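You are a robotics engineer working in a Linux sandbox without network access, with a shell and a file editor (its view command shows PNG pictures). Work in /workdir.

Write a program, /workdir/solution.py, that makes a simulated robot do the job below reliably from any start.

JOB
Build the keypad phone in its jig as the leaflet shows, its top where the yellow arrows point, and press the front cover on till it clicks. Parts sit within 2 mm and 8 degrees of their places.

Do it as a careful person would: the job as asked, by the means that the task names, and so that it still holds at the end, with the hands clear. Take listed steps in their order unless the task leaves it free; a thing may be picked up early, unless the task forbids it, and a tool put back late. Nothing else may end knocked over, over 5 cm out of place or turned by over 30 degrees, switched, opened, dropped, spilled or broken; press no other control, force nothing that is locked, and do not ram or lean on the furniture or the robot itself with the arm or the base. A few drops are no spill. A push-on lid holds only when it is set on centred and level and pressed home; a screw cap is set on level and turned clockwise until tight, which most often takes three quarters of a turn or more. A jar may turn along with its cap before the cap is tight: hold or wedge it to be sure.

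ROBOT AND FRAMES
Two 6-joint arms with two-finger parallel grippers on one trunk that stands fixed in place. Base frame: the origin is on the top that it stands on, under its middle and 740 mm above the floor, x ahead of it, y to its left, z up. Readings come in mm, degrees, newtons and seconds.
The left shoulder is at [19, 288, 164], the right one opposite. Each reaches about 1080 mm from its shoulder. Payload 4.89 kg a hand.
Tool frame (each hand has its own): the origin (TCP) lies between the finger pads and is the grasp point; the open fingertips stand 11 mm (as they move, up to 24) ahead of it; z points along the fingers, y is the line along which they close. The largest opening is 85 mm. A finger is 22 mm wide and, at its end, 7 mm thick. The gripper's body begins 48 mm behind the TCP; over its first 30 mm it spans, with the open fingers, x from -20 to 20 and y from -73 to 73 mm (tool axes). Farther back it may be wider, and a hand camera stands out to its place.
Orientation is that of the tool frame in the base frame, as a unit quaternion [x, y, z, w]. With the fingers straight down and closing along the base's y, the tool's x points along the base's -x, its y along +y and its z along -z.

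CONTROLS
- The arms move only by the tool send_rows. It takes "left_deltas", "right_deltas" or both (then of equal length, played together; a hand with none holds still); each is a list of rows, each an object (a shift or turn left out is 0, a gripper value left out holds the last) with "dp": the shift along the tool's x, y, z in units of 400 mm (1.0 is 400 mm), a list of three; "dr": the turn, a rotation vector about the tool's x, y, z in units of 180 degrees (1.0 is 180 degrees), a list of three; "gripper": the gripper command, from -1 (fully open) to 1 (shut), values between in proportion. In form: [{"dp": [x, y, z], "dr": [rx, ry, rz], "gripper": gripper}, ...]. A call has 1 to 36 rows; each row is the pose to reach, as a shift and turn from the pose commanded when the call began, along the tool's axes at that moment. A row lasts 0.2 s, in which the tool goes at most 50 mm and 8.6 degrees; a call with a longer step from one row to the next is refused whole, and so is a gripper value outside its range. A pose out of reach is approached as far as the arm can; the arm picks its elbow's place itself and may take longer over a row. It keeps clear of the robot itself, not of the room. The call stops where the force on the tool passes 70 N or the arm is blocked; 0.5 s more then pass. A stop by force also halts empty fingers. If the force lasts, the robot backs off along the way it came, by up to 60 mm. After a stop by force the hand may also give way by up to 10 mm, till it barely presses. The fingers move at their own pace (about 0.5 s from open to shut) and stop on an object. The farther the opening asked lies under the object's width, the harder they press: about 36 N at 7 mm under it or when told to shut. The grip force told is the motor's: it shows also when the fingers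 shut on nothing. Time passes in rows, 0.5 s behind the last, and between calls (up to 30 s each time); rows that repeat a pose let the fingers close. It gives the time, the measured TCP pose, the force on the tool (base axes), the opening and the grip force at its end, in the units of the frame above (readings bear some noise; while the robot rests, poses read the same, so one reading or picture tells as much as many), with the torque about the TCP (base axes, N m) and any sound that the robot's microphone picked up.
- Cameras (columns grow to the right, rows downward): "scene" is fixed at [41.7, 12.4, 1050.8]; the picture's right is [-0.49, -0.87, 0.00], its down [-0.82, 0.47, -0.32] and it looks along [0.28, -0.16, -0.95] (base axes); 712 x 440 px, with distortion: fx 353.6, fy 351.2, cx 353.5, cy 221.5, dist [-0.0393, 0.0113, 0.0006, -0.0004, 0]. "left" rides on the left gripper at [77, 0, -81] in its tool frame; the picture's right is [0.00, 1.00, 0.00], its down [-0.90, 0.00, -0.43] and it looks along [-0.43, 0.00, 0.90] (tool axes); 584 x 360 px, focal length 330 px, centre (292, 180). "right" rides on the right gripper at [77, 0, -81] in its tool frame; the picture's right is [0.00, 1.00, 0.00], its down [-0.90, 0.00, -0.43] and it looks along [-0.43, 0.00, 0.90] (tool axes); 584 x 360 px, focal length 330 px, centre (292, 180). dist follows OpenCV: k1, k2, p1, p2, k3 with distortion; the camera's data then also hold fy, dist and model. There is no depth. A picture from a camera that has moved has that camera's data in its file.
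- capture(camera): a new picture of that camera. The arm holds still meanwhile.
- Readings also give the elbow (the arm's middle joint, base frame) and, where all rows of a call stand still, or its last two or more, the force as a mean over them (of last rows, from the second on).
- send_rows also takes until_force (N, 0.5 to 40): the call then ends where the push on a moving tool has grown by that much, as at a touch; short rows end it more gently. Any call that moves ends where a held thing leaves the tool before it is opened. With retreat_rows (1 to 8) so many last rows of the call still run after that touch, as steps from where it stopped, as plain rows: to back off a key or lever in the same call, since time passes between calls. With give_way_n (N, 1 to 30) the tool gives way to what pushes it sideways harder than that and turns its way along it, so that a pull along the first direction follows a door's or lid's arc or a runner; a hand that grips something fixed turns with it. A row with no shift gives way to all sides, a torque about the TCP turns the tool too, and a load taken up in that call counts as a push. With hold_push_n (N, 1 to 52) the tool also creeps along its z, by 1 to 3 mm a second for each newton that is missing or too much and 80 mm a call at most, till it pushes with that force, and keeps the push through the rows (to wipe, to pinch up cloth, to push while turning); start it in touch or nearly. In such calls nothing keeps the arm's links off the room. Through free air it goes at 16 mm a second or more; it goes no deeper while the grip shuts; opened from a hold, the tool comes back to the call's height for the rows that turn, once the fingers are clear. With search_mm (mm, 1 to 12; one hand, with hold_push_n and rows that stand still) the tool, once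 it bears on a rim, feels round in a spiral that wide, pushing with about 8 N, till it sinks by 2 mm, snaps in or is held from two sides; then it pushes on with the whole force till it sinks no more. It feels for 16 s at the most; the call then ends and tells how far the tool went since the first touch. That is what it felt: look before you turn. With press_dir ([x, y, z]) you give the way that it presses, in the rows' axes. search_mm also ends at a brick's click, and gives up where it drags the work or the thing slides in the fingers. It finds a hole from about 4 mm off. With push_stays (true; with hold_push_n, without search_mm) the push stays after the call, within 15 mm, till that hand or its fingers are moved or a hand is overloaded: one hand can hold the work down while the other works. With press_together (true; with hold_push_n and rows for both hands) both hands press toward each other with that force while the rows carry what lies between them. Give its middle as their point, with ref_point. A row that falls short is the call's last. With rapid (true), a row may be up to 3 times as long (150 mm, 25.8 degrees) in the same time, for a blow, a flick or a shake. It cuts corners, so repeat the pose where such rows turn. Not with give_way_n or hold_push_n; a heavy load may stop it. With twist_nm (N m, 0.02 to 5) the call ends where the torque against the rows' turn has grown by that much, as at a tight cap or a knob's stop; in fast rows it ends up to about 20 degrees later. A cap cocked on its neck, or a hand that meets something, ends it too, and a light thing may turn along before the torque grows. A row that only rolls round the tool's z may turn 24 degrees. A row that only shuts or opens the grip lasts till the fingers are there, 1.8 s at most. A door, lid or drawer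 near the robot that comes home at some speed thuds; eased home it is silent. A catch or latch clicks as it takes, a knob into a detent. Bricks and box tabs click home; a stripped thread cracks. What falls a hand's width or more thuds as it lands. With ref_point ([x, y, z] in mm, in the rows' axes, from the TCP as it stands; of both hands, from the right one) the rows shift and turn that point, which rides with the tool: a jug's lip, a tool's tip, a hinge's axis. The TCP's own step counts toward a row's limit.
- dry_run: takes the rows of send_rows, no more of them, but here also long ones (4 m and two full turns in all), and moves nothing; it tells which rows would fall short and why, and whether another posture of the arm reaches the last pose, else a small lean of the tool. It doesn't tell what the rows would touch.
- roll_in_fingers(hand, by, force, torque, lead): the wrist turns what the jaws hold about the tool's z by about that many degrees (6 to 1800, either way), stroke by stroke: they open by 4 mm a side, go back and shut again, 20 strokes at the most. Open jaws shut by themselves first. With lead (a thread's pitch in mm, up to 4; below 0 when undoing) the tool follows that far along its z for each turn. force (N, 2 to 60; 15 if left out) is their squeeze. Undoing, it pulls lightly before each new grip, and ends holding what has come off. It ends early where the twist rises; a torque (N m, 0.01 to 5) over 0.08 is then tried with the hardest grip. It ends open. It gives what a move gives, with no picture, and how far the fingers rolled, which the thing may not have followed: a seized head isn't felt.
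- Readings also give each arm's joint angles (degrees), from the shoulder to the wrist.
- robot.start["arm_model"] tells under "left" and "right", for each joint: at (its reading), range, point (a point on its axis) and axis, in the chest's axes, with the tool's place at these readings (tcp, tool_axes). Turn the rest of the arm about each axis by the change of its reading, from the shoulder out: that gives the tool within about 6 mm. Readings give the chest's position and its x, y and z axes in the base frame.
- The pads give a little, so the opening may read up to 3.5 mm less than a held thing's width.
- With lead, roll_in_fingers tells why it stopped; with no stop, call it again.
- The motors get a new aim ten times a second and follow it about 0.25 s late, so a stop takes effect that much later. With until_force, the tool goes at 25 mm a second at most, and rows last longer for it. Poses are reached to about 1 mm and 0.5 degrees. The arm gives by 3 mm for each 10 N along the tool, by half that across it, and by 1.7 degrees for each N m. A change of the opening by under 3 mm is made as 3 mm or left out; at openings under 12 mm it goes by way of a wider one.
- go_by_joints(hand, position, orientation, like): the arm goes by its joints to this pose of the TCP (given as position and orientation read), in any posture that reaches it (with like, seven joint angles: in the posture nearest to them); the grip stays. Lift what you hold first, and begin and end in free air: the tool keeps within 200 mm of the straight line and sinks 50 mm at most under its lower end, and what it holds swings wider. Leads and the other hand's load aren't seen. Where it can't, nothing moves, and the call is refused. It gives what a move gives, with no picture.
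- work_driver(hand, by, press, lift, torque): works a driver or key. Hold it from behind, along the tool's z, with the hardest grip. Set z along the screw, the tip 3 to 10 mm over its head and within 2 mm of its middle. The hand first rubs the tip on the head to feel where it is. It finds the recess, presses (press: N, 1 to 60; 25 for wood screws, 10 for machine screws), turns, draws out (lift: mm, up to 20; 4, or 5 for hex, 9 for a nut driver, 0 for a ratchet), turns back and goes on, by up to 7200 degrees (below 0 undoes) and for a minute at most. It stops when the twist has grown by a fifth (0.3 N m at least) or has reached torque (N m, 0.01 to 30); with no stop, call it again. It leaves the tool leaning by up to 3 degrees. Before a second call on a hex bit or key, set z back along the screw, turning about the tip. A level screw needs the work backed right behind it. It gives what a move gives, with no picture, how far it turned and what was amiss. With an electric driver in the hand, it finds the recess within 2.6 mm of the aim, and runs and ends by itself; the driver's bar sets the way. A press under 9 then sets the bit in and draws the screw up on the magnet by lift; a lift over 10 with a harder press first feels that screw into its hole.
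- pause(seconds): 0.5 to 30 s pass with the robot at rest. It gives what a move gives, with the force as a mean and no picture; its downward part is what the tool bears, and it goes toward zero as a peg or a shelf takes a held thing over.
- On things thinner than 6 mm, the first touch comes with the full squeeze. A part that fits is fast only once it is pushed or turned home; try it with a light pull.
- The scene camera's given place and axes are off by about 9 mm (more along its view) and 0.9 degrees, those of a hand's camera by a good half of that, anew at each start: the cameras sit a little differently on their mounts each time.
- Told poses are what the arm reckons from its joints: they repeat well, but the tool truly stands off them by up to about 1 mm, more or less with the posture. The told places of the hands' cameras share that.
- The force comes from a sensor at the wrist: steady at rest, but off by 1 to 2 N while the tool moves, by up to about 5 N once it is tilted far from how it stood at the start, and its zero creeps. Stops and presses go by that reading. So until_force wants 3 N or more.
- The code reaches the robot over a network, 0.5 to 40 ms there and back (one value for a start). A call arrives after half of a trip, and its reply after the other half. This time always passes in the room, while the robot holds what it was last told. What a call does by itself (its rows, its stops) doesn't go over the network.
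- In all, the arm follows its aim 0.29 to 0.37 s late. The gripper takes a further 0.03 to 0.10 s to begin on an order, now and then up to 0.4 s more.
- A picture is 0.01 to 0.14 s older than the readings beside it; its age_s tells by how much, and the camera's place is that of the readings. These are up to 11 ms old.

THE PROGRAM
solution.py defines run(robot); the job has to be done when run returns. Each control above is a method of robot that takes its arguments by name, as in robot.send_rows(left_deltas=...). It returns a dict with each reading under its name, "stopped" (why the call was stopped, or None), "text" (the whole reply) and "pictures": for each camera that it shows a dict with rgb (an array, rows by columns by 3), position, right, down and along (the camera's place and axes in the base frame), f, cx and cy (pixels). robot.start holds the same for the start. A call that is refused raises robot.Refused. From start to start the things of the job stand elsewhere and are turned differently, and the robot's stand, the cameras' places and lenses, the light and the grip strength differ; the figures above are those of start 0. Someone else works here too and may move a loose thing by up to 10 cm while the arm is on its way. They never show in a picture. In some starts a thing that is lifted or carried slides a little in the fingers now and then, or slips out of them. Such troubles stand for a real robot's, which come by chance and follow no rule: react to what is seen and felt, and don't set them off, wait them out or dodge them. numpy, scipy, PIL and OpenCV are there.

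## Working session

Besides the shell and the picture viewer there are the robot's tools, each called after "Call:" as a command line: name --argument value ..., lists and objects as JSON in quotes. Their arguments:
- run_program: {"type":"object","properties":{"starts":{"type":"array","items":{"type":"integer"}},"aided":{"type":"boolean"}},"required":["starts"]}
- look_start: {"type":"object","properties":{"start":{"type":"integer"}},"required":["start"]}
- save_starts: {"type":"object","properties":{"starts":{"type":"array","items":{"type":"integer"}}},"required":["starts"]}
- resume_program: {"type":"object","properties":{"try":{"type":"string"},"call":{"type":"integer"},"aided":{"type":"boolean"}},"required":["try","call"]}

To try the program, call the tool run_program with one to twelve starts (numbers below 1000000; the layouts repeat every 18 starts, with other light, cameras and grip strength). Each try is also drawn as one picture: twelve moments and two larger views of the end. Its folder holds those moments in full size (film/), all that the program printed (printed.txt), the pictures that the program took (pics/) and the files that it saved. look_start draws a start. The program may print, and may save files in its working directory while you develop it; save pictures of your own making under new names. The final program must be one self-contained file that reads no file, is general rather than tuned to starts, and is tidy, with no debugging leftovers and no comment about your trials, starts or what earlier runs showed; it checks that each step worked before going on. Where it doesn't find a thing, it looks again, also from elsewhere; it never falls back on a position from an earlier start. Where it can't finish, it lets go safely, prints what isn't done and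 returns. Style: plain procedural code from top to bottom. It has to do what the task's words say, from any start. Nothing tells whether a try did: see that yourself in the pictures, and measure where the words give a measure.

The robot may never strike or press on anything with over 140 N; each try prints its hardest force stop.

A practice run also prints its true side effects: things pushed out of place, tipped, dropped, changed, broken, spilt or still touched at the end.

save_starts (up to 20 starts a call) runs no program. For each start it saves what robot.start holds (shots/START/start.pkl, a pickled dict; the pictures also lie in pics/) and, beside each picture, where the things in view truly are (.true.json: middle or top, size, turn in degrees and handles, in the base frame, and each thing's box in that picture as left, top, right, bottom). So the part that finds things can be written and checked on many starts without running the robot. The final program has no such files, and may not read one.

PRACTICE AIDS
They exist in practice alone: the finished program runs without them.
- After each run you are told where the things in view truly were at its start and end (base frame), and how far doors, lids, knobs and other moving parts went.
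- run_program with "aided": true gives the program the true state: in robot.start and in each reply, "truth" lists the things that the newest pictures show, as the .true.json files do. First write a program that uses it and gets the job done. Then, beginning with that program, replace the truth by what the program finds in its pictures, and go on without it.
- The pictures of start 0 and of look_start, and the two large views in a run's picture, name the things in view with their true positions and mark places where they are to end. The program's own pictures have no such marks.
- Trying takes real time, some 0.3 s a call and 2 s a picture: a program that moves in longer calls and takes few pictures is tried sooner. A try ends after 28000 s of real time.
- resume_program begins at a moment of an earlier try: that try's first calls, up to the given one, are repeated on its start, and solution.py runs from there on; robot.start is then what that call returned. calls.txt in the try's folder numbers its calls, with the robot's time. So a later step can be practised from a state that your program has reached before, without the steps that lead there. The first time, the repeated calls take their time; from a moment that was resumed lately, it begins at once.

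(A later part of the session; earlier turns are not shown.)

```bash
cd /workdir; cat src/b_models.py; cat dev/dbg.py; cat dev/st.py; cat dev/res.sh
```

```text
# ---------------------------------------------------------------- what the things look like

def rect(x, y, length, width, z, colour, corner=0.5):
    """A patch of one colour on a thing; the colour None makes it a window."""
    outline = np.array([[1, 1], [-1, 1], [-1, -1], [1, -1]]) * [length / 2, width / 2] + [x, y]
    return outline, z, colour, corner


def disc(x, y, diameter, z, colour):
    angles = np.radians(np.arange(0, 360, 22.5))
    return np.c_[np.cos(angles), np.sin(angles)] * diameter * 0.51 + [x, y], z, colour, 0.0


def arrow(y, z, colour):
    half = np.array([[19.6, 9.3], [19.6, 3.2], [-45.3, 3.2]])
    return np.vstack([[[48.3, 0]], half, half[::-1] * [1, -1]]) + [0, y], z, colour, 1.2


def log_colour(rgb):
    return np.log(np.asarray(rgb, np.float32) + 15)


def make_model(patches, outlined=True, glossy=False, plain=False, solids=(), sure=0.45):
    """Paints the patches over each other and samples their edges and their colours.

    An edge's normal points away from its inner colour. Its contrast is zero where it
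    borders on whatever lies behind the thing. On a glossy thing only hues count.
    Solids are boxes, given by two corners, that may hide edges. A sighting counts
    from the quality sure on.
    """
    low, high = patches[0][0].min(0), patches[0][0].max(0)
    origin, scale = low - 3, 10
    colours = list(dict.fromkeys([None] + [patch[2] for patch in patches]))
    painting = np.zeros(((high - low + 6) * scale).astype(int)[::-1], np.uint8)
    heights = np.zeros(painting.shape, np.float32)
    for outline, z, colour, _ in patches:
        corners = [np.round((outline - origin) * scale).astype(np.int32)]
        cv2.fillPoly(painting, corners, colours.index(colour))
        cv2.fillPoly(heights, corners, z)

    edges = []
    for outline, z, colour, corner in patches if outlined else patches[1:]:
        for a, b in zip(outline, np.roll(outline, -1, 0)):
            along = (b - a) / np.linalg.norm(b - a)
            length = np.linalg.norm(b - a) - 2 * corner
            count = max(1, round(1.3 * np.sqrt(length)))
            for t in corner + (np.arange(count) + 0.5) / count * length:
                point, normal = a + t * along, np.array([along[1], -along[0]])
                cells = np.round((point + np.outer([-0.4, 0.4], normal) - origin) * scale).astype(int)
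                inner, outer = painting[cells[:, 1], cells[:, 0]].tolist()
                if colours[inner] != colour:
                    continue
                if not inner:
                    inner, outer, normal = outer, inner, -normal
                contrast = log_colour(colours[outer or inner]) - log_colour(colours[inner])
                contrast -= glossy * contrast.mean()
                if colour and not outer:
                    point = point - BEVEL * normal
                if not outer or np.linalg.norm(contrast) > 0.2:
                    edges.append([*point, z, *normal, 0, *contrast, inner * 16 + outer if outer else 0])
    edges = np.array(edges + [[x, y, 0, *rest] for x, y, _, *rest in edges if plain])
    kinds, counts = np.unique(edges[:, 9], return_inverse=True, return_counts=True)[1:]

    spots = []
    for index, colour in enumerate(colours):
        depth = cv2.distanceTransform(((painting == index) & (heights > 0)).astype(np.uint8), cv2.DIST_L2, 5)
        if depth.any():
            rows, columns = np.nonzero(depth >= min(0.7 * depth.max(), (1.2 if colour else 4) * scale))
            chosen = np.linspace(0, len(rows) - 1, 24 if index < 2 else 9).astype(int)
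            rows, columns = rows[chosen], columns[chosen]
            places = np.c_[np.c_[columns, rows] / scale + origin, heights[rows, columns]]
            spots.append({"colour": log_colour(colour or colours[1]), "window": not colour, "places": places})

    face = cv2.erode((painting > 0).astype(np.uint8), np.ones((19, 19), np.uint8))
    pitch = 4 if face.shape[1] < 300 else 8
    rows, columns = np.array(np.nonzero(face[::pitch, ::pitch])) * pitch
    return {"points": edges[:, :3], "normals": edges[:, 3:6], "contrast": edges[:, 6:9].astype(np.float32),
            "kinds": kinds, "weights": 1 / (counts[kinds] * len(counts)), "spots": spots,
            "face": np.c_[np.c_[columns, rows] / scale + origin, heights[rows, columns]],
            "size": high - low, "level": float(np.median(edges[edges[:, 2] > 0, 2])),
            "glossy": glossy, "plain": plain, "solids": list(solids), "sure": sure}


BLACK, WHITE, GOLD, TEAL = (32, 33, 35), (224, 228, 234), (228, 192, 105), (56, 142, 152)
GREEN, ORANGE, PALE, GREY = (55, 133, 76), (205, 104, 34), (190, 192, 197), (120, 122, 126)
YELLOW, BRASS = (215, 170, 25), (165, 138, 75)
BLOCK_TOP, BEVEL = 22.0, 0.2

JIG = make_model([rect(0, 0, 180, 113, 8.0, (80, 80, 83)), arrow(44, 8.2, YELLOW), arrow(-44, 8.2, YELLOW)]
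                 + [disc(x, y, 7.3, 8.4, PALE) for x in (-82, 82) for y in (-49, 49)],
                 outlined=False, solids=[np.array([[-68, -31, 0], [68, 31, BLOCK_TOP + 2]])])
MODELS = {
    "rear shell": make_model([
        rect(0, 0, 126, 54, 3.5, TEAL, 9), rect(-14, 0, 30, 20.5, 1.6, PALE), disc(28, 10, 11.2, 1.6, BLACK),
        rect(30, -13, 5.6, 5.6, 1.6, BLACK), rect(53, 8, 5.6, 7.4, 1.6, PALE), rect(51, -9, 8.2, 4.6, 1.6, GREEN),
        rect(-54, 10, 5.6, 6.8, 1.6, PALE), rect(-52, -12, 4.4, 9.3, 1.6, ORANGE)]),
    "battery": make_model([
        rect(0, 0, 50, 34, 5, PALE, 2), rect(22.85, 0, 4.3, 34, 5, BLACK),
        rect(22.8, -6.7, 2.7, 2.2, 5, GOLD), rect(22.8, -10.7, 2.7, 2.2, 5, GOLD)]),
    "loudspeaker": make_model([disc(0, 0, 18, 5, BLACK), disc(0, 0, 10.3, 5, GREY), disc(0, 0, 4.75, 5, BLACK)]),
    "camera": make_model([rect(0, 0, 10, 10, 5, BLACK, 1), disc(0, 0, 7.8, 5, (181, 156, 99)), disc(0, 0, 5.25, 5, (49, 54, 74))]),
    "torch": make_model([
        rect(0, 0, 9, 12, 5, WHITE, 1), rect(-2.3, 2, 2.5, 1.8, 5, GOLD), rect(-2.3, -2, 2.5, 1.8, 5, GOLD),
        rect(3.8, 0, 1.4, 5.6, 5, (219, 198, 83))]),
    "headphone socket": make_model([rect(0, 0, 14, 8, 5, GREEN, 1), rect(-4.2, 2, 2.7, 2, 5, GOLD), rect(-4.2, -2, 2.7, 2, 5, GOLD)]),
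    "charging socket": make_model([
        rect(0, 0, 9, 11, 5, (135, 137, 140), 1), rect(2.8, 2.05, 2.7, 2, 5, BRASS), rect(2.8, -2.05, 2.7, 2, 5, BRASS)], glossy=True),
    "motor": make_model([rect(0, 0, 7, 15, 5, ORANGE, 1), rect(0, 0, 3.8, 6, 5, GREY)]),
    "main board": make_model([rect(0, 0, 120, 49, 1.2, (50, 100, 75), 7)] + [
        disc(x, y, 5, 1.2, (248, 225, 140)) for x in (-10.5, -26.5, -34.5, -42.5, -50.5) for y in (-11.7, 0, 11.7)]),
    "display": make_model([
        rect(0, 0, 46, 38, 3.6, WHITE), rect(3, 0, 37.6, 35.5, 3.6, (35, 42, 65), 1.5),
        rect(-19.6, 0, 4.4, 19.7, 3.6, (200, 120, 60))], outlined=False),
    "earpiece": make_model([rect(0, 0, 7, 14, 3.6, PALE, 2), rect(0, 0, 3.4, 9.7, 3.6, BLACK, 1)], sure=0.59),
    "call key strip": make_model([
        rect(0, 0, 9, 34.4, 6.3, (70, 72, 76)), rect(0, 11.7, 9, 11, 6.3, (50, 160, 75)), rect(0, -11.7, 9, 11, 6.3, (205, 50, 45))]),
    "keypad": make_model(
        [rect(0, 0, 30.6, 34.4, 6.3, (45, 45, 48), 1), rect(-10.9, 11.7, 2.5, 2.5, 6.3, PALE)]
        + [rect(x, y, 4.6, 3.4, 6.3, PALE, 1) for x in (-12, -4, 4, 12) for y in (-11.7, 0, 11.7) if (x, y) != (-12, 11.7)]),
    "front cover": make_model([
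        rect(0, 0, 126, 54, 10.3, TEAL, 9), rect(54, 0, 1.6, 11.7, 10.3, (32, 68, 73)), rect(26.1, 0, 35.6, 33.6, 10.3, None, 1),
        rect(-10.6, 0, 12, 36.8, 10.3, None, 1), rect(-38.5, 0, 34, 37, 10.3, None, 1)]),
}


def part(rests_on, seat, height, grip_yaw, depth, grip_at=(0, 0), feel_at=(0, 0), alike=360, proud=0.0):
    """Where a part goes and how it is held: the jaws close along its y (grip_yaw 0) or its x (90), depth
    below its top; grip_at and feel_at keep the fingers off the shell's pins. It looks the same turned by
    alike, and stands proud by so much till it is pressed home."""
    return {"rests_on": rests_on, "seat": frame(*seat), "height": height, "grip_yaw": grip_yaw,
            "depth": depth, "grip_at": grip_at, "feel_at": feel_at, "alike": alike, "proud": proud}


# In the leaflet's order.
PARTS = {
    "rear shell": part("jig", (0, 0, BLOCK_TOP), 4.8, 0, 5.5),
    "battery": part("rear shell", (-14, 0, 1.6), 5, 90, 3.7),
    "loudspeaker": part("rear shell", (28, 10, 1.6), 5, 0, 3.7, alike=1),
    "camera": part("rear shell", (30, -13, 1.6), 5, 90, 3.7, alike=90),
    "torch": part("rear shell", (53, 8, 1.6), 5, 90, 3.7, (0, -3), (0, -5.5)),
    "headphone socket": part("rear shell", (51, -9, 1.6), 5, 90, 3.7, (0, -2), (0, 6.5)),
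    "charging socket": part("rear shell", (-54, 10, 1.6), 5, 90, 3.7),
    "motor": part("rear shell", (-52, -12, 1.6), 5, 90, 3.7, alike=180),
    "main board": part("rear shell", (0, 0, 7.3), 2.6, 0, 4.6),
    "display": part("main board", (23, 0, 1.2), 3.4, 0, 3.2),
    "earpiece": part("main board", (54, 0, 1.2), 3.3, 0, 3.1, (4.5, 0), alike=180),
    "call key strip": part("main board", (-10.5, 0, 1.2), 6.3, 0, 3.5, (-2, 0)),
    "keypad": part("main board", (-38.5, 0, 1.2), 6.3, 0, 3.5, (-5, 0)),
    "front cover": part("rear shell", (0, 0, 3.5), 10.3, 0, 6.0, proud=1.5),
}
ORDER = list(PARTS)


def add_postures(name, colour):
    """Adds the part as it lies on its back or side, a plain box, and returns the names of these postures."""
    (short, long), height, is_round = sorted(MODELS[name]["size"]), PARTS[name]["height"], PARTS[name]["alike"] == 1
    postures = {name + " on its back": (short, height)}
    if not is_round:
        postures[name + " on its side"] = height, short
    for posture, (length, top) in postures.items():
        outline = disc(0, 0, long / 1.02, top, colour) if is_round else rect(0, 0, length, long, top, colour, 1)
        MODELS[posture] = make_model([outline], plain=True, sure=0.7)
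        PARTS[posture] = {**PARTS[name], "height": top, "grip_yaw": 0, "depth": min(top - 1, 4.5),
                          "grip_at": (0, 0), "feel_at": (0, 0), "alike": 1 if is_round else 180}
    return list(postures)


POSTURES = {name: add_postures(name, colour) for name, colour in (
    ("loudspeaker", BLACK), ("camera", BLACK), ("torch", WHITE), ("headphone socket", GREEN), ("charging socket", PALE),
    ("motor", ORANGE), ("earpiece", PALE), ("call key strip", (70, 72, 76)))}




# ======== practice footer
import pickle
np.set_printoptions(precision=2,suppress=True,linewidth=200)
_LOG=open('log.txt','w'); _print=print
def print(*a,**k):
    _print(*a,file=_LOG,flush=True)
    if str(a[0]).startswith(('Not fin','The phone','TROUBLE','SUMMARY')): _print(*a)
_N=[0]; _TAG=['']; _CALLS=[0]; _TRUTH={}; _SEEN={}
TN={'rear shell':'rear shell','battery':'flat battery','loudspeaker':'round loudspeaker','camera':'square camera','torch':'torch lamp','headphone socket':'headphone socket','charging socket':'charging socket','motor':'vibration motor','main board':'main board','display':'display','earpiece':'earpiece','call key strip':'call key strip','keypad':'number keypad','front cover':'front cover'}
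def _ps(T):
    if isinstance(T,np.ndarray) and T.shape==(4,4): return '<%.2f %.2f %.2f | %.1f t%.1f>'%(*T[:3,3],yaw_of(T),tilt_of(T))
    if isinstance(T,(tuple,list)): return '('+', '.join(_ps(t) for t in T)+')'
    if isinstance(T,float): return '%.2f'%T
    return str(T)
def _tr(name):
    t=_TRUTH.get(TN.get(name.split(' on its')[0]))
    return '' if not t else f" TRUE {t['centre']} {wrap(t['yaw']+90):.0f} t{t['tilt']} z{t['foot_top_z']}"
class _Proxy:
    def __init__(s,r): s.r=r; s.start=r.start; s.Refused=r.Refused
    def __getattr__(s,k):
        def f(**kw):
            _CALLS[0]+=1
            r=getattr(s.r,k)(**kw)
            if k=='capture':
                hand=kw['camera']; _TRUTH.clear(); _TRUTH.update({t['name']:t for t in r.get('truth') or []}); _SEEN.update(_TRUTH)
                pickle.dump({'pic':r['pictures'][hand],'hand':hand,'r':{k:v for k,v in readings.items() if k not in('pictures','arm_model','text','truth')},'truth':r.get('truth'),'mount':mounts.get(hand)},open(f'v{_N[0]:03d}_{_TAG[0]}.pkl','wb')); _N[0]+=1
            elif k!='dry_run':
                _TRUTH.update({t['name']:t for t in r.get('truth') or []}); _SEEN.update(_TRUTH)
                extra={a:b for a,b in r.items() if a not in('text','pictures','truth','time','head pan, tilt') and b and not a.startswith(('stopped in','stops so','hardest press')) and not a.startswith(('left_','right_','chest')) and 'allow a turn' not in a}
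                if 'changed by as much' in str(extra.get('stopped')): extra.pop('stopped')
                if extra: print(f'      ! call {_CALLS[0]}',{a:str(b)[:75] for a,b in extra.items()},_ps([np.array(r[h+'_position']) for h in SIDE if h+'_deltas' in kw]),[r[h+'_force'] for h in SIDE if h+'_deltas' in kw])
            return r
        return f
def _wrap(fn,show):
    f=globals()[fn]
    def g(*a,**k):
        old=_TAG[0]; name=next((x for x in a if isinstance(x,str) and x in PARTS),None)
        if fn not in('lower','carry','best_fit'): _TAG[0]=fn+('-'+name.replace(' ','_') if name else '')
        n0=_N[0]; r=f(*a,**k); _TAG[0]=old
        print(f'[{_CALLS[0]} v{n0}] {fn}',show(a,r),_tr(name) if name and _N[0]>n0 else '')
        return r
    globals()[fn]=g
_wrap('calibrate',lambda a,r:(a[1],_ps(jig_poses[a[1]]),mounts[a[1]][:3,3]-TOLD_MOUNT[:3,3]))
_wrap('survey',lambda a,r:(a[1],len(r)))
_wrap('examine',lambda a,r:f'{a[2]} guess {_ps(a[3])} -> {_ps(r)}')
_wrap('reach_for',lambda a,r:_ps(r))
_wrap('look_around',lambda a,r:_ps(r))
_wrap('drag',lambda a,r:f'turn {a[4]:.0f} F {readings[a[1]+"_force"]} {_ps(hand_pose(a[1]))}'+_tr(a[2]))
_wrap('straddle',lambda a,r:f'{r} over {over(a[1],a[3]@gripping(a[2],a[4])@frame(r or 0)):.1f}')
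_wrap('grasp',lambda a,r:f'{r} {readings[a[1]+"_opening"]}' )
_wrap('tip_over',lambda a,r:_ps(r))
_wrap('turn_over',lambda a,r:_ps(r))
_wrap('set_down',lambda a,r:_ps(hand_pose(a[1])))
_wrap('best_fit',lambda a,r:_ps(r))
_wrap('pick',lambda a,r:f"{_ps(r)} opening {readings[a[1]+'_opening']} f {readings[a[1]+'_grasp_force']}")
_wrap('lower',lambda a,r:f"err {hand_pose(a[1])[:3,3]-a[2][:3,3]} yaw {wrap(yaw_of(hand_pose(a[1]))-yaw_of(a[2])):.2f} F {readings[a[1]+'_force']}")
_wrap('has_slid',lambda a,r:f"{r} {_ps(working['slide'])} opening {readings[a[2]['hand']+'_opening']} at {_ps(a[3]['pose']@a[1])}"+_tr(a[0]))
_wrap('feel_top',lambda a,r:f"{a[2]} {_ps(r)} F {readings[a[1]+'_force']}"+_tr(a[2]))
_wrap('press_home',lambda a,r:f"{a[2]} {r}")
_wrap('look_at_support',lambda a,r:_ps(placed[PARTS[a[2]]['rests_on']]))
_wrap('note_placed',lambda a,r:f"{a[1]} err {step_between(seat_of(a[0],a[1]),turned_like(a[1],a[2],0))}")
_refine=refine
def refine(views,model,pose,*a,**k):
    r=_refine(views,model,pose,*a,**k)
    if _TAG[0].startswith(('pick')):
        d=(np.linalg.inv(views[0]['pose'])@r-np.linalg.inv(views[0]['pose'])@pose)[:3,3]
        print('      refine: hand-frame shift',d[:2],'yaw %.1f'%step_between(pose,r)[5],'q %.2f'%quality(views[0],model,r))
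    return r
_wrap('fit_part',lambda a,r:f'=========== {a[1]} done')
_wrap('press_cover',lambda a,r:'')
_fit=fit_part
def fit_part(robot,name):
    if not _SAVED: pickle.dump(surveys,open('surveys.pkl','wb')); _SAVED.append(1)
    pickle.dump((mounts,jig_poses,placed,{**working,'spares':spares},_CALLS[0],name,{k:m['solids'] for k,m in MODELS.items()}),open('state_'+name.replace(' ','_')+'.pkl','wb'))
    print(f'[{_CALLS[0]}] ----------- {name}')
    _fit(robot,name)
_SAVED=[]
_run=run
def run(robot): _run(_Proxy(robot))
# statistics over logs: st.py 'runs/022*'
import sys,glob,re,collections,numpy as np
np.set_printoptions(precision=2,suppress=True,linewidth=200)
F=collections.defaultdict(list);P=collections.defaultdict(list);S=collections.defaultdict(list);E=collections.defaultdict(list);Q=collections.defaultdict(list)
for run in sorted(glob.glob(sys.argv[1])):
    L=open(run+'/log.txt').read(); ev=[]
    for m in re.finditer(r'----------- (.*?)\n(.*?)(?=\[\d+\] -----------|\Z)',L,re.S):
        n,b=m.groups(); seq=''; state='pick'
        for l in b.split('\n'):
            k=re.match(r'\[\d+ v\d+\] (\w+) (.*)',l)
            if 'DROPPED' in l: seq+=' drop'+''.join(re.findall(r' (t\d+) ',l))
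            if 'left the tool' in l: seq+=' DROP'
            elif 'stopped' in l: seq+=' STOP'
            if 'refine:' in l: Q[n].append(float(l.split()[-1]))
            if not k: continue
            f,r=k.groups()
            if f=='feel_top' and ' on its' not in r:
                v=r[len(n)+1:].split()[0]
                if v!='None' and state in('pick','press'): (P if state=='pick' else F)[n].append(float(v))
                if state!='pick' and n!='front cover' and (v=='None' or abs(float(v))>0.7 or state=='again'): seq+=' h'+v
                if state=='press': state='again'
                if n=='front cover' and state!='pick': seq+=' c'+v
            if f=='pick':
                state='press'
                if r.startswith('None'): seq+=' NOPICK'; state='pick'
            if f=='has_slid':
                x=re.match(r'(\w+) \((.*?), (.*?)\)',r); S[n].append((float(x[2]),float(x[3])))
                if x[1]=='True': seq+=f' SLID({x[2]},{float(x[3]):.2f})'
            if f=='examine' and '-> None' in r: seq+=' unseen'
            if f=='look_around': seq+=' around'
            if f=='set_down': seq+=' aside'
            if f=='survey': seq+=' survey'
            if f=='drag': seq+=' DRAG'
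            if f=='tip_over': seq+=' TIP'
            if f=='reach_for':
                state='pick'; seq+=' G' if r.split()[1]=='0)' else ' G'+r.split()[1]
            if f=='note_placed': E[n].append([float(x) for x in re.search(r'\[(.*?)\]',r)[1].split()])
        if seq.strip()!='G' and not re.fullmatch(r' G c\S+',seq): ev.append(n+':'+seq)
    print(run.split('/')[-1],'OK' if 'The phone is' in L else 'FAIL '+''.join(re.findall('(?:Not fin|TROUBLE).{0,60}',L)),'|',' | '.join(ev))
if len(sys.argv)>2:
    for n in S:
        f=np.array(F[n]); s=np.array(S[n]); e=np.array(E[n] or [[0]*6])
        print(f'{n:17s} pickz {np.mean(P[n]):+.2f}/{np.std(P[n]):.2f} q{min(Q[n]):.2f} seatz {np.median(f):+.2f} [{f.min():+.1f} {f.max():+.1f}] slide {np.abs(s[:,0]).max():.2f} ncc {s[:,1].min():.2f} err mean {e.mean(0)[[0,1,2,5]]} max {abs(e).max(0)[[0,1,2,5]]}')
#!/bin/bash
# res.sh RUN part [last part]: build a practice program that resumes before that part; prints the call number
cd /workdir
cat > dev/_res.py <<E

def run(robot):
    robot=_Proxy(robot); readings.update(robot.start)
    m,j,p,w,n,first,sol=pickle.load(open('/workdir/runs/$1/state_$2.pkl','rb'))
    for k in sol: MODELS[k]['solids']=sol[k]
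    mounts.update(m); jig_poses.update(j); placed.update(p); working.update(w); spares.update(w.get('spares',{})); _CALLS[0]=n
    surveys.update(pickle.load(open('/workdir/runs/$1/surveys.pkl','rb')))
    names=ORDER; last='$3'.replace('_',' ')
    try:
        for name in names[names.index(first):names.index(last)+1 if last else None]: fit_part(robot,name)
        if not last: press_cover(robot)
    except Trouble as e: print('TROUBLE',e)
    rise(robot,working['hand'],150)
E
dev/mk.sh dev/dbg.py $4 dev/_res.py
python3 -c "import pickle;print('call',pickle.load(open('/workdir/runs/$1/state_$2.pkl','rb'))[4])"
```

```bash
cd /workdir; cat src/c_see.py; cat dev/drop.py dev/off.py
```

```text
# ---------------------------------------------------------------- seeing

# A hand's pose is its tool frame turned upright: z back along the fingers, x away from the camera.
UPRIGHT_TOOL = np.diag([-1.0, 1.0, -1.0, 1.0])
TOLD_MOUNT = UPRIGHT_TOOL @ nudge(frame(76.9, 0.1, -81.4, 90), [0, 0, 0, -25.45, 0, 0])
FLAT, LEVEL, FREE = [9, 9, 0, 0, 0, 9], [9, 9, 9, 0, 0, 9], [9, 9, 9, 3, 3, 9]
mounts = {}


def tip_length(opening):
    """How far the fingertips stand ahead of the TCP; they swing on an arc."""
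    return np.sqrt(57.0 ** 2 - (opening / 2 - 5.5) ** 2) - 32.6


def make_view(hand, picture, position, opening):
    """A picture with the hand's pose and a mask of the pixels that the fingers leave free.
    The fingers are grey, which gives the white balance."""
    pose = frame(*position)
    axes = np.array([picture["right"], picture["down"], picture["along"]]).T
    pose[:3, :3] = Rotation.from_matrix(axes @ TOLD_MOUNT[:3, :3].T).as_matrix()
    view = {"hand": hand, "pose": pose, "f": picture["f"], "centre": np.array([picture["cx"], picture["cy"]]) - 0.5}
    fingers = np.zeros(picture["rgb"].shape[:2], np.uint8)
    tip, gap = tip_length(opening), opening / 2
    section = [(gap, -tip), (gap + 7, -tip), (gap + 15, 20 - tip), (gap + 15, 50 - tip), (gap, 50 - tip)]
    for side in (-1, 1):
        pixels = project(view, transform(pose, [(x, side * y, z) for x in (-11, 11) for y, z in section]))
        cv2.fillConvexPoly(fingers, cv2.convexHull(np.round(pixels).astype(np.int32)), 1)
    view["free"] = cv2.erode(1 - fingers, np.ones((5, 5), np.uint8), borderValue=0)
    logs = log_colour(cv2.blur(picture["rgb"], (5, 5)))
    hues = logs - logs.mean(2, keepdims=True)
    cast = np.median(hues[cv2.erode(fingers, np.ones((25, 25), np.uint8), borderValue=0) > 0], axis=0)
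    cast = np.median(hues[np.linalg.norm(hues - cast, axis=2) < 0.1], axis=0)
    view["rgb"] = (picture["rgb"].astype(np.float32) + 15) * np.exp(-cast) - 14
    return view


def camera_of(view):
    return view["pose"] @ mounts.get(view["hand"], TOLD_MOUNT)


def project(view, points):
    camera = camera_of(view)
    local = (points - camera[:3, 3]) @ camera[:3, :3]
    return local[..., :2] / np.maximum(local[..., 2:], 1.0) * view["f"] + view["centre"]


def sample(image, pixels, mode=cv2.INTER_LINEAR):
    return cv2.remap(image, np.asarray(pixels, np.float32), None, mode)


def footprint(view, z):
    """Where the picture's corners lie on the level z."""
    camera = camera_of(view)
    corners = np.array([[1, 1], [1, -1], [-1, -1], [-1, 1]]) * view["centre"] / view["f"]
    rays = np.c_[corners, np.ones(4)] @ camera[:3, :3].T
    return (camera[:3, 3] + rays * (z - camera[2, 3]) / np.minimum(rays[:, 2:], -0.4))[:, :2]


def likeness(logs, spot, gain=-0.1, leeway=0.6):
    """How well log colours match a model's spot: strict about hue, lenient about saturation and brightness."""
    difference = logs - spot["colour"]
    brightness = difference @ np.full(3, 1 / 3, np.float32)
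    tint = spot["colour"] - spot["colour"].mean()
    saturation = np.linalg.norm(tint) + 1e-6
    paler = (difference @ (tint / saturation)) ** 2
    hue = np.einsum("...k,...k", difference, difference) - 3 * brightness ** 2 - paler
    match = np.exp(-0.5 * (hue / (0.1 + 0.06 * saturation) ** 2 + paler / (0.1 + 0.4 * saturation) ** 2
                           + ((brightness - gain) / leeway) ** 2))
    return 1 - match if spot["window"] else match


def search(view, model, foot, centre=None, radius=0.0, yaws=None, count=1):
    """The best level poses of a model in a view, found on a plan of the view at the model's height."""
    z, extent = foot + model["level"], np.linalg.norm(model["size"]) / 2
    cell = float(np.clip(extent / 35, 0.6, 1.5))
    corners = footprint(view, z)
    low, high = corners.min(0), corners.max(0)
    if centre is not None:
        low, high = np.maximum(low, centre[:2] - radius), np.minimum(high, centre[:2] + radius)
    if (high - low).min() < 2 * cell:
        return []
    if yaws is None:
        yaws = np.linspace(0, 360, max(24, round(2.2 * extent / cell)), endpoint=False)
    pad = int(extent / cell) + 2
    nx, ny = ((high - low) / cell).astype(int)
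    xs, ys = (low[i] + cell * np.arange(-pad, n + pad) for i, n in enumerate((nx, ny)))
    pixels = project(view, np.dstack([*np.meshgrid(xs, ys), np.full((len(ys), len(xs)), z)]))
    blur = 0.35 * cell * view["f"] / (camera_of(view)[2, 3] - z)
    logs = log_colour(sample(cv2.GaussianBlur(view["rgb"], (0, 0), blur), pixels))
    box = np.ones((3, 3), np.uint8)
    hidden = cv2.erode(sample(view["free"], pixels, cv2.INTER_NEAREST), box) == 0
    gx, gy = (cv2.Sobel(logs, cv2.CV_32F, d, 1 - d, scale=0.25) for d in (1, 0))
    xx, xy, yy = (np.einsum("ijk,ijk->ij", a, b) for a, b in ((gx, gx), (gx, gy), (gy, gy)))

    answers = {}
    for kind in range(model["kinds"].max() + 1):
        contrast = model["contrast"][model["kinds"] == kind][0]
        size = np.linalg.norm(contrast)
        power = np.maximum(xx + yy, max(0.3 * size, 0.12) ** 2)
        if size:
            ax, ay = (g @ (contrast / size) / np.sqrt(power) for g in (gx, gy))
        for way in range(16):
            c, s = float(np.cos(way * np.pi / 8)), float(np.sin(way * np.pi / 8))
            answer = np.maximum(c * ax + s * ay, 0) if size else (c * c * xx + 2 * c * s * xy + s * s * yy) / power
            answers[kind, way] = cv2.dilate(np.where(hidden, np.float32(0.3), answer * answer), box)
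    colours = [np.where(hidden, 0.3, likeness(logs, spot)).astype(np.float32) for spot in model["spots"]]

    best, best_yaw = np.zeros((ny, nx), np.float32), np.zeros((ny, nx), np.float32)
    for yaw in yaws:
        turn = frame(yaw=yaw)
        ways = np.round((np.degrees(np.arctan2(*model["normals"][:, 1::-1].T)) + yaw) / 22.5).astype(int) % 16
        terms = [(answers[kind, way], 0.5 * weight) for kind, way, weight in zip(model["kinds"], ways, model["weights"])]
        for image, spot in zip(colours, model["spots"]):
            terms += [(image, 0.5 / len(colours) / len(spot["places"]))] * len(spot["places"])
        places = np.vstack([model["points"]] + [spot["places"] for spot in model["spots"]])
        score = np.zeros((ny, nx), np.float32)
        for (image, weight), (i, j) in zip(terms, np.round(transform(turn, places)[:, :2] / cell).astype(int) + pad):
            cv2.scaleAdd(image[j:j + ny, i:i + nx], weight, score, dst=score)
        best_yaw[score > best] = yaw
        best = np.maximum(best, score)

    poses = []
    for _ in range(count):
        j, i = np.unravel_index(best.argmax(), best.shape)
        if best[j, i] > 0.4:
            poses.append(frame(low[0] + i * cell, low[1] + j * cell, foot, best_yaw[j, i]))
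        cv2.circle(best, (int(i), int(j)), int(model["size"].min() / cell), 0, -1)
    return poses


def in_sight(view, model, pose, points):
    """Which of the model's points are in the picture and hidden by neither the fingers nor its solids."""
    seen = sample(view["free"], project(view, transform(pose, points))[None], cv2.INTER_NEAREST)[0] > 0
    eye = transform(np.linalg.inv(pose), camera_of(view)[:3, 3])
    for corners in model["solids"]:
        crossings = (corners[:, None] - points) / (eye - points + 1e-9)
        seen &= np.maximum(crossings.min(0).max(1), 0) >= crossings.max(0).min(1)
    return seen


def find_edges(view, model, pose, reach):
    """Looks for each of the model's edges within reach (pixels) across its expected place."""
    points, normals = transform(pose, model["points"]), model["normals"] @ pose[:3, :3].T
    size = np.linalg.norm(model["contrast"], axis=1)
    to_eye = camera_of(view)[:3, 3] - points
    wall = (normals * to_eye).sum(1) / to_eye[:, 2]
    clear = np.where(model["points"][:, 2] == 0, wall > 0.25, (wall < 0.06) | (size > 0) | model["plain"])
    seen = in_sight(view, model, pose, model["points"]) & clear
    pixels = project(view, points)
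    along = project(view, points + 0.2 * np.cross(pose[:3, 2], normals)) - pixels
    along /= np.linalg.norm(along, axis=1, keepdims=True) + 1e-9
    across = along[:, ::-1] * [-1, 1]
    offsets = np.arange(-reach - 1.5, reach + 1.6, 0.5)
    lines = pixels[:, None] + across[:, None] * offsets[:, None]
    profile = sum(sample(view["rgb"], lines + k * along[:, None], cv2.INTER_CUBIC) for k in (-0.7, 0, 0.7)).clip(0) / 3
    if model["glossy"]:
        profile[size > 0] *= 128 / (profile[size > 0].mean(2, keepdims=True) + 1)
    rise = profile[:, 4:] - profile[:, :-4]
    jump = log_colour(profile[:, 4:]) - log_colour(profile[:, :-4])
    strength = np.linalg.norm(jump, axis=2)
    expected = model["contrast"] / np.maximum(size, 1e-6)[:, None]
    agreement = np.where(size[:, None] > 0, (jump * expected[:, None]).sum(2) / (strength + 1e-6), 1.0)
    slope = np.linalg.norm(rise, axis=2) * (agreement > 0.5)
    offsets = offsets[2:-2]
    left, middle, right = slope[:, :-2], slope[:, 1:-1], slope[:, 2:]
    peaks = (middle >= left) & (middle > right) & (strength[:, 1:-1] > np.maximum(0.15 * size, 0.07)[:, None])
    merit = peaks * np.sqrt(middle) * np.exp(-(offsets[1:-1] / (reach + 0.5)) ** 2)
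    rows, best = np.arange(len(points)), merit.argmax(1)
    left, middle, right = left[rows, best], middle[rows, best], right[rows, best]
    offset = offsets[best + 1] + 0.25 * (left - right) / np.minimum(left - 2 * middle + right, -1e-6)
    found = seen & (merit[rows, best] > 0)
    return {"seen": seen, "found": found, "offset": offset, "points": model["points"][found],
            "pixels": (pixels + across * offset[:, None])[found], "across": across[found]}


def edge_misfit(views, edges, pose):
    return np.concatenate([((project(view, transform(pose, e["points"])) - e["pixels"]) * e["across"]).sum(1)
                           for view, e in zip(views, edges)])


def refine(views, model, pose, freedom=FLAT, reaches=(4, 2.5, 1.5)):
    """Fits the pose to the edges in the views; freedom is the leeway along and about its axes."""
    freedom = np.array(freedom, float)
    for reach in reaches:
        edges = [find_edges(view, model, pose, reach) for view in views]
        solution = least_squares(lambda x: np.r_[edge_misfit(views, edges, nudge(pose, x * freedom)), x],
                                 np.zeros(6), loss="cauchy", f_scale=reach / 3, max_nfev=12, xtol=1e-3, ftol=1e-3)
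        pose = nudge(pose, solution.x * freedom)
    return pose


def stands_out(view, model, pose):
    """From 0 to 1: whether a plain box shows an even face that differs from its surroundings all round,
    or else lies in the open, with no edge on its face or near it."""
    logs = log_colour(cv2.blur(view["rgb"], (3, 3)))
    tops, inner = model["points"][:, 2] > 0, model["face"] * [0.8, 0.8, 1]

    def look(places):
        return sample(logs, project(view, transform(pose, places))[None])[0]

    def calm(places):
        changes = [look(places + step) - look(places - step) for step in ([0.4, 0, 0], [0, 0.4, 0])]
        return (np.linalg.norm(changes, axis=(0, 2)) < 0.12).mean()

    face, rim = look(inner), look((model["points"] + 1.3 * model["normals"])[tops])
    face, rim = (np.linalg.norm(colours - np.median(face, axis=0), axis=1) for colours in (face, rim))
    distinct = (rim > max(0.12, 1.5 * np.percentile(face, 90))).mean() * (face < 0.22).mean()
    return max(distinct, calm(inner) * calm((model["points"] + 5 * model["normals"])[~tops])) ** 3


def quality(view, model, pose):
    """From 0 to 1: how well the view bears out the model's edges and colours at this pose."""
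    edges = find_edges(view, model, pose, 1.5)
    weights = model["weights"] * edges["seen"]
    hits = edges["found"] * np.exp(-(edges["offset"] / 1.3) ** 4)
    seen = []
    for spot in model["spots"]:
        places = spot["places"][in_sight(view, model, pose, spot["places"])]
        if len(places):
            seen.append((spot, log_colour(sample(view["rgb"], project(view, transform(pose, places))[None]))))
    gains = [np.median(logs - spot["colour"]) for spot, logs in seen if not spot["window"]]
    if len(gains) < min(2, len(model["spots"])):
        return 0.0
    gain = np.clip(np.mean(gains), -0.5, 0.3)
    matches = [likeness(logs, spot, gain, 0.4).mean() for spot, logs in seen]
    score = weights @ hits / max(weights.sum(), 0.4) * np.sqrt(np.mean(matches) * min(matches) ** 0.5)
    return float(score * stands_out(view, model, pose) if model["plain"] else score)


def sightings(view, model, foot, centre=None, radius=0.0, yaws=None, count=2):
    """The places in a view that look like the model, as (quality, pose), the best first."""
    hits, size = [], model["size"].max()
    freedom, reaches = (FREE, (7, 5, 3, 1.5)) if size > 100 else (LEVEL if size > 30 else FLAT, (4, 2.5, 1.5))
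    for pose in search(view, model, foot, centre, radius, yaws, count):
        turns = (0, 180) if yaws is None else (0,)
        poses = [refine([view], model, pose @ frame(yaw=turn), freedom, reaches) for turn in turns]
        hits.append(max(((quality(view, model, pose), pose) for pose in poses), key=lambda hit: hit[0]))
    return sorted(hits, key=lambda hit: -hit[0])



_carry=carry; _DROPPED=set()
def carry(robot,hand,name,held,target):
    if name in _DROPPED or name not in ORDER: return _carry(robot,hand,name,held,target)
    _DROPPED.add(name)
    rng=np.random.default_rng(int(abs(hand_pose(hand)[0,3])*1000))
    above = at_height(target, seat_of(hand, name)[2, 3] + 14) @ np.linalg.inv(held)
    rise(robot,hand,above[2,3],pace=12); a=hand_pose(hand); way=line(hand,a,above,5); p=way[int(rng.uniform(0,0.999)*len(way))]
    lean=rng.uniform(0,55) if name in POSTURES else rng.uniform(0,12)
    p=nudge(p,[0,0,0,0,lean,0])
    if near_leaflet(p,40) or not reachable(robot,hand,p): p=nudge(p,[0,0,0,0,-lean,0]); lean=0
    move(robot,hand,p,hold=1); w=readings[hand+'_opening']; set_jaws(robot,hand,w+10); take_view(robot,hand)
    print('      DROPPED lean %.0f'%lean,_tr(name)); move(robot,hand,nudge(p,[0,0,0,0,-lean,0]))
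    return False

_lower=lower; _rng=np.random.default_rng(int(abs(readings.get('x',0))))
_OFF=[None]
def lower(robot,hand,goal,clear):
    if _OFF[0]:
        name=_OFF[0]; _OFF[0]=None
        rng=np.random.default_rng(int(abs(goal[0,3])*1000)); a=rng.uniform(0,6.283); r=rng.uniform(1.3,2.3)
        goal=shifted(goal,r*np.cos(a),r*np.sin(a)); print(f'      offset {name} {r*np.cos(a):.1f} {r*np.sin(a):.1f}')
    return _lower(robot,hand,goal,clear)
_hs=has_slid; _DONE=set()
def has_slid(name,*a):
    r=_hs(name,*a)
    if not r and name not in _DONE: _OFF[0]=name; _DONE.add(name)
    return r
```

Call:
run_program --starts '[35,36,37,45,38,39,41]' --aided true

```text
start 35: the program ran to its end; ended at 848 s after 677 calls; force stops 0; side effects: none; picture: runs/037_start35/film.png
truly, at the start (base frame, mm): rear shell middle [238.0, 150.0, 19.0], turned -115.0 degrees; flat battery middle [282.0, 317.0, 16.0], turned -115.0 degrees; round loudspeaker middle [352.0, 312.0, 16.0], turned -115.0 degrees; torch lamp middle [343.0, 151.0, 16.0], turned -115.0 degrees; headphone socket middle [364.0, 196.0, 16.0], turned -115.0 degrees; main board middle [272.0, 223.0, 14.0], turned -115.0 degrees; earpiece middle [215.0, -293.0, 15.0], turned -103.0 degrees; number keypad middle [229.0, -233.0, 16.0], turned -103.0 degrees; front cover middle [293.0, -117.0, 10.0], turned 91.0 degrees; leaflet middle [579.0, 28.0, 133.0], turned -90.0 degrees
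truly, at the end (base frame, mm): rear shell middle [322.0, 0.0, 28.0], turned -90.0 degrees; flat battery middle [282.0, 317.0, 16.0], turned -115.0 degrees; round loudspeaker middle [352.0, 312.0, 16.0], turned -115.0 degrees; torch lamp middle [343.0, 151.0, 16.0], turned -115.0 degrees; headphone socket middle [364.0, 196.0, 16.0], turned -115.0 degrees; main board middle [323.0, 0.0, 31.0], turned -90.0 degrees; earpiece middle [215.0, -293.0, 15.0], turned -103.0 degrees; number keypad middle [229.0, -233.0, 16.0], turned -103.0 degrees; front cover middle [322.0, 0.0, 32.0], turned -90.0 degrees; parts board middle [213.0, -211.0, 7.0], turned -103.0 degrees; leaflet middle [579.0, 28.0, 133.0], turned -90.0 degrees; parts board middle [299.0, 221.0, 7.0], turned -115.0 degrees
The phone is built and its cover has clicked home.

start 36: the program ran to its end; ended at 491 s after 434 calls; force stops 0; side effects: none; picture: runs/037_start36/film.png
truly, at the start (base frame, mm): rear shell middle [263.0, 45.0, 19.0], turned -83.0 degrees; flat battery middle [213.0, 211.0, 16.0], turned -83.0 degrees; round loudspeaker middle [275.0, 243.0, 16.0], turned -83.0 degrees; square camera middle [280.0, 199.0, 16.0], turned -83.0 degrees; torch lamp middle [352.0, 102.0, 16.0], turned -83.0 degrees; headphone socket middle [346.0, 151.0, 16.0], turned -83.0 degrees; charging socket middle [340.0, 201.0, 16.0], turned -83.0 degrees; vibration motor middle [334.0, 250.0, 16.0], turned -83.0 degrees; main board middle [254.0, 125.0, 14.0], turned -83.0 degrees; display middle [245.0, -350.0, 15.0], turned -94.0 degrees; earpiece middle [316.0, -416.0, 15.0], turned -94.0 degrees; call key strip middle [241.0, -411.0, 16.0], turned -94.0 degrees;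 number keypad middle [320.0, -355.0, 16.0], turned -94.0 degrees; front cover middle [285.0, -272.0, 10.0], turned -94.0 degrees; leaflet middle [590.0, -148.0, 133.0], turned -89.0 degrees; parts board middle [301.0, -335.0, 7.0], turned -94.0 degrees
truly, at the end (base frame, mm): rear shell middle [322.0, -101.0, 28.0], turned -90.0 degrees; flat battery middle [213.0, 211.0, 16.0], turned -83.0 degrees; round loudspeaker middle [275.0, 243.0, 16.0], turned -83.0 degrees; square camera middle [280.0, 199.0, 16.0], turned -83.0 degrees; torch lamp middle [352.0, 102.0, 16.0], turned -83.0 degrees; headphone socket middle [346.0, 151.0, 16.0], turned -83.0 degrees; charging socket middle [340.0, 201.0, 16.0], turned -83.0 degrees; vibration motor middle [334.0, 250.0, 16.0], turned -83.0 degrees; main board middle [323.0, -101.0, 31.0], turned -90.0 degrees; display middle [245.0, -350.0, 15.0], turned -94.0 degrees; earpiece middle [316.0, -416.0, 15.0], turned -94.0 degrees; call key strip middle [241.0, -411.0, 16.0], turned -94.0 degrees; number keypad middle [320.0, -355.0, 16.0], turned -94.0 degrees; front cover middle [323.0, -101.0, 32.0], turned -90.0 degrees; parts board middle [301.0, -335.0, 7.0], turned -94.0 degrees; leaflet middle [590.0, -148.0, 133.0], turned -89.0 degrees
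The phone is built and its cover has clicked home.

start 37: the program ran to its end; ended at 1454 s after 1195 calls; force stops 0; side effects: none; picture: runs/037_start37/film.png
truly, at the start (base frame, mm): rear shell middle [261.0, 66.0, 19.0], turned -60.0 degrees; flat battery middle [151.0, 199.0, 16.0], turned -60.0 degrees; round loudspeaker middle [195.0, 253.0, 16.0], turned -60.0 degrees; main board middle [222.0, 136.0, 14.0], turned -60.0 degrees; display middle [238.0, -260.0, 15.0], turned -99.0 degrees; call key strip middle [228.0, -321.0, 16.0], turned -99.0 degrees; number keypad middle [312.0, -272.0, 16.0], turned -99.0 degrees; front cover middle [286.0, -187.0, 10.0], turned -99.0 degrees; leaflet middle [548.0, 18.0, 133.0], turned -91.0 degrees; parts board middle [295.0, -251.0, 7.0], turned -99.0 degrees
truly, at the end (base frame, mm): rear shell middle [322.0, -50.0, 28.0], turned -90.0 degrees; flat battery middle [151.0, 199.0, 16.0], turned -60.0 degrees; round loudspeaker middle [195.0, 254.0, 16.0], turned -60.0 degrees; square camera middle [218.0, 215.0, 16.0], turned -60.0 degrees; torch lamp middle [322.0, 154.0, 16.0], turned -60.0 degrees; headphone socket middle [297.0, 197.0, 16.0], turned -60.0 degrees; charging socket middle [272.0, 240.0, 16.0], turned -60.0 degrees; vibration motor middle [247.0, 284.0, 16.0], turned -60.0 degrees; main board middle [284.0, 75.0, 14.0], turned -4.0 degrees; display middle [238.0, -260.0, 15.0], turned -99.0 degrees; earpiece middle [302.0, -333.0, 15.0], turned -99.0 degrees; call key strip middle [228.0, -321.0, 16.0], turned -99.0 degrees; number keypad middle [312.0, -272.0, 16.0], turned -99.0 degrees; front cover middle [286.0, -187.0, 10.0], turned -99.0 degrees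; parts board middle [239.0, 159.0, 7.0], turned -60.0 degrees; leaflet middle [548.0, 18.0, 133.0], turned -91.0 degrees
Not finished: the main board could not be seated. Still to be fitted: ['main board', 'front cover']

start 45: the program ran to its end; ended at 975 s after 797 calls; force stops 0; side effects: none; picture: runs/037_start45/film.png
truly, at the start (base frame, mm): rear shell middle [95.0, 121.0, 19.0], turned -87.0 degrees; flat battery middle [56.0, 290.0, 16.0], turned -87.0 degrees; torch lamp middle [187.0, 171.0, 16.0], turned -87.0 degrees; headphone socket middle [185.0, 221.0, 16.0], turned -87.0 degrees; charging socket middle [182.0, 271.0, 16.0], turned -87.0 degrees; main board middle [91.0, 201.0, 14.0], turned -87.0 degrees; display middle [141.0, -218.0, 15.0], turned -87.0 degrees; earpiece middle [219.0, -275.0, 15.0], turned -87.0 degrees; call key strip middle [145.0, -279.0, 16.0], turned -87.0 degrees; number keypad middle [216.0, -213.0, 16.0], turned -87.0 degrees; front cover middle [171.0, -136.0, 10.0], turned -87.0 degrees; leaflet middle [479.0, 104.0, 133.0], turned -84.0 degrees
truly, at the end (base frame, mm): rear shell middle [222.0, 0.0, 28.0], turned -90.0 degrees; flat battery middle [56.0, 290.0, 16.0], turned -87.0 degrees; round loudspeaker middle [120.0, 318.0, 16.0], turned -87.0 degrees; square camera middle [122.0, 273.0, 16.0], turned -87.0 degrees; torch lamp middle [187.0, 171.0, 16.0], turned -87.0 degrees; headphone socket middle [185.0, 221.0, 16.0], turned -87.0 degrees; charging socket middle [182.0, 271.0, 16.0], turned -87.0 degrees; vibration motor middle [180.0, 321.0, 16.0], turned -87.0 degrees; main board middle [223.0, 0.0, 31.0], turned -90.0 degrees; display middle [141.0, -218.0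, 15.0], turned -87.0 degrees; earpiece middle [219.0, -275.0, 15.0], turned -87.0 degrees; call key strip middle [145.0, -280.0, 16.0], turned -87.0 degrees; number keypad middle [216.0, -213.0, 16.0], turned -87.0 degrees; front cover middle [223.0, -1.0, 32.0], turned -90.0 degrees; parts board middle [195.0, -196.0, 7.0], turned -87.0 degrees; leaflet middle [479.0, 104.0, 133.0], turned -84.0 degrees
The phone is built and its cover has clicked home.

start 38: the program ran to its end; ended at 554 s after 481 calls; force stops 0; side effects: none; picture: runs/037_start38/film.png
truly, at the start (base frame, mm): rear shell middle [256.0, 26.0, 19.0], turned -88.0 degrees; flat battery middle [220.0, 195.0, 16.0], turned -88.0 degrees; round loudspeaker middle [285.0, 222.0, 16.0], turned -88.0 degrees; main board middle [253.0, 106.0, 14.0], turned -88.0 degrees; display middle [233.0, -340.0, 15.0], turned -83.0 degrees; call key strip middle [241.0, -401.0, 16.0], turned -83.0 degrees; number keypad middle [308.0, -330.0, 16.0], turned -83.0 degrees; front cover middle [261.0, -233.0, 10.0], turned 85.0 degrees; leaflet middle [567.0, -58.0, 133.0], turned -96.0 degrees; parts board middle [285.0, -315.0, 7.0], turned -83.0 degrees; parts board middle [278.0, 116.0, 7.0], turned -88.0 degrees
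truly, at the end (base frame, mm): rear shell middle [322.0, -100.0, 28.0], turned -90.0 degrees; flat battery middle [220.0, 195.0, 16.0], turned -88.0 degrees; round loudspeaker middle [285.0, 222.0, 16.0], turned -88.0 degrees; main board middle [322.0, -100.0, 30.0], turned -90.0 degrees; display middle [233.0, -340.0, 15.0], turned -83.0 degrees; call key strip middle [241.0, -401.0, 16.0], turned -83.0 degrees; number keypad middle [308.0, -330.0, 16.0], turned -83.0 degrees; front cover middle [321.0, -100.0, 32.0], turned -90.0 degrees; parts board middle [285.0, -315.0, 7.0], turned -83.0 degrees; leaflet middle [567.0, -58.0, 133.0], turned -96.0 degrees; parts board middle [278.0, 116.0, 7.0], turned -88.0 degrees
The phone is built and its cover has clicked home.

start 39: the program ran to its end; ended at 1416 s after 1202 calls; force stops 0; side effects: none; picture: runs/037_start39/film.png
truly, at the start (base frame, mm): rear shell middle [210.0, 144.0, 19.0], turned -98.0 degrees; flat battery middle [203.0, 317.0, 16.0], turned -98.0 degrees; round loudspeaker middle [270.0, 333.0, 16.0], turned -98.0 degrees; main board middle [221.0, 224.0, 14.0], turned -98.0 degrees; display middle [185.0, -203.0, 15.0], turned -97.0 degrees; call key strip middle [177.0, -265.0, 16.0], turned -97.0 degrees; number keypad middle [259.0, -212.0, 16.0], turned -97.0 degrees; front cover middle [295.0, -112.0, 10.0], turned 79.0 degrees; leaflet middle [585.0, -29.0, 133.0], turned -99.0 degrees
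truly, at the end (base frame, mm): rear shell middle [322.0, 0.0, 28.0], turned -90.0 degrees; flat battery middle [202.0, 317.0, 16.0], turned -98.0 degrees; round loudspeaker middle [270.0, 333.0, 16.0], turned -98.0 degrees; square camera middle [264.0, 289.0, 16.0], turned -98.0 degrees; torch lamp middle [310.0, 177.0, 16.0], turned -98.0 degrees; headphone socket middle [316.0, 226.0, 16.0], turned -98.0 degrees; charging socket middle [323.0, 276.0, 16.0], turned -98.0 degrees; vibration motor middle [330.0, 325.0, 16.0], turned -98.0 degrees; main board middle [204.0, 230.0, 14.0], turned -6.0 degrees; display middle [185.0, -203.0, 15.0], turned -97.0 degrees; earpiece middle [252.0, -273.0, 15.0], turned -97.0 degrees; call key strip middle [177.0, -265.0, 16.0], turned -97.0 degrees; number keypad middle [259.0, -212.0, 16.0], turned -97.0 degrees; front cover middle [295.0, -112.0, 10.0], turned 79.0 degrees; parts board middle [246.0, 231.0, 7.0], turned -98.0 degrees; leaflet middle [585.0, -29.0, 133.0], turned -99.0 degrees
Not finished: the main board could not be seated. Still to be fitted: ['main board', 'front cover']

start 41: the program ran to its end; ended at 649 s after 541 calls; force stops 0; side effects: none; picture: runs/037_start41/film.png
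truly, at the start (base frame, mm): rear shell middle [214.0, 119.0, 19.0], turned -84.0 degrees; flat battery middle [168.0, 285.0, 16.0], turned -84.0 degrees; round loudspeaker middle [230.0, 316.0, 16.0], turned -84.0 degrees; square camera middle [234.0, 271.0, 16.0], turned -84.0 degrees; torch lamp middle [304.0, 173.0, 16.0], turned -84.0 degrees; headphone socket middle [300.0, 223.0, 16.0], turned -84.0 degrees; charging socket middle [295.0, 272.0, 16.0], turned -84.0 degrees; vibration motor middle [290.0, 322.0, 16.0], turned -84.0 degrees; main board middle [206.0, 198.0, 14.0], turned -84.0 degrees; display middle [227.0, -273.0, 15.0], turned -90.0 degrees; earpiece middle [302.0, -335.0, 15.0], turned -90.0 degrees; call key strip middle [227.0, -335.0, 16.0], turned -90.0 degrees; number keypad middle [302.0, -273.0, 16.0], turned -90.0 degrees; front cover middle [347.0, -152.0, 11.0], turned -50.0 degrees; leaflet middle [572.0, -69.0, 133.0], turned -91.0 degrees; parts board middle [230.0, 211.0, 7.0], turned -84.0 degrees
truly, at the end (base frame, mm): rear shell middle [272.0, -50.0, 28.0], turned -90.0 degrees; flat battery middle [168.0, 285.0, 16.0], turned -84.0 degrees; round loudspeaker middle [230.0, 316.0, 16.0], turned -84.0 degrees; square camera middle [234.0, 271.0, 16.0], turned -84.0 degrees; torch lamp middle [304.0, 173.0, 16.0], turned -84.0 degrees; headphone socket middle [300.0, 223.0, 16.0], turned -84.0 degrees; charging socket middle [295.0, 272.0, 16.0], turned -84.0 degrees; vibration motor middle [290.0, 322.0, 16.0], turned -84.0 degrees; main board middle [273.0, -50.0, 31.0], turned -90.0 degrees; display middle [227.0, -273.0, 15.0], turned -90.0 degrees; earpiece middle [302.0, -335.0, 15.0], turned -90.0 degrees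; call key strip middle [227.0, -335.0, 16.0], turned -90.0 degrees; number keypad middle [302.0, -273.0, 16.0], turned -90.0 degrees; front cover middle [273.0, -49.0, 32.0], turned -90.0 degrees; parts board middle [282.0, -255.0, 7.0], turned -90.0 degrees; leaflet middle [572.0, -69.0, 133.0], turned -91.0 degrees
The phone is built and its cover has clicked home.
```

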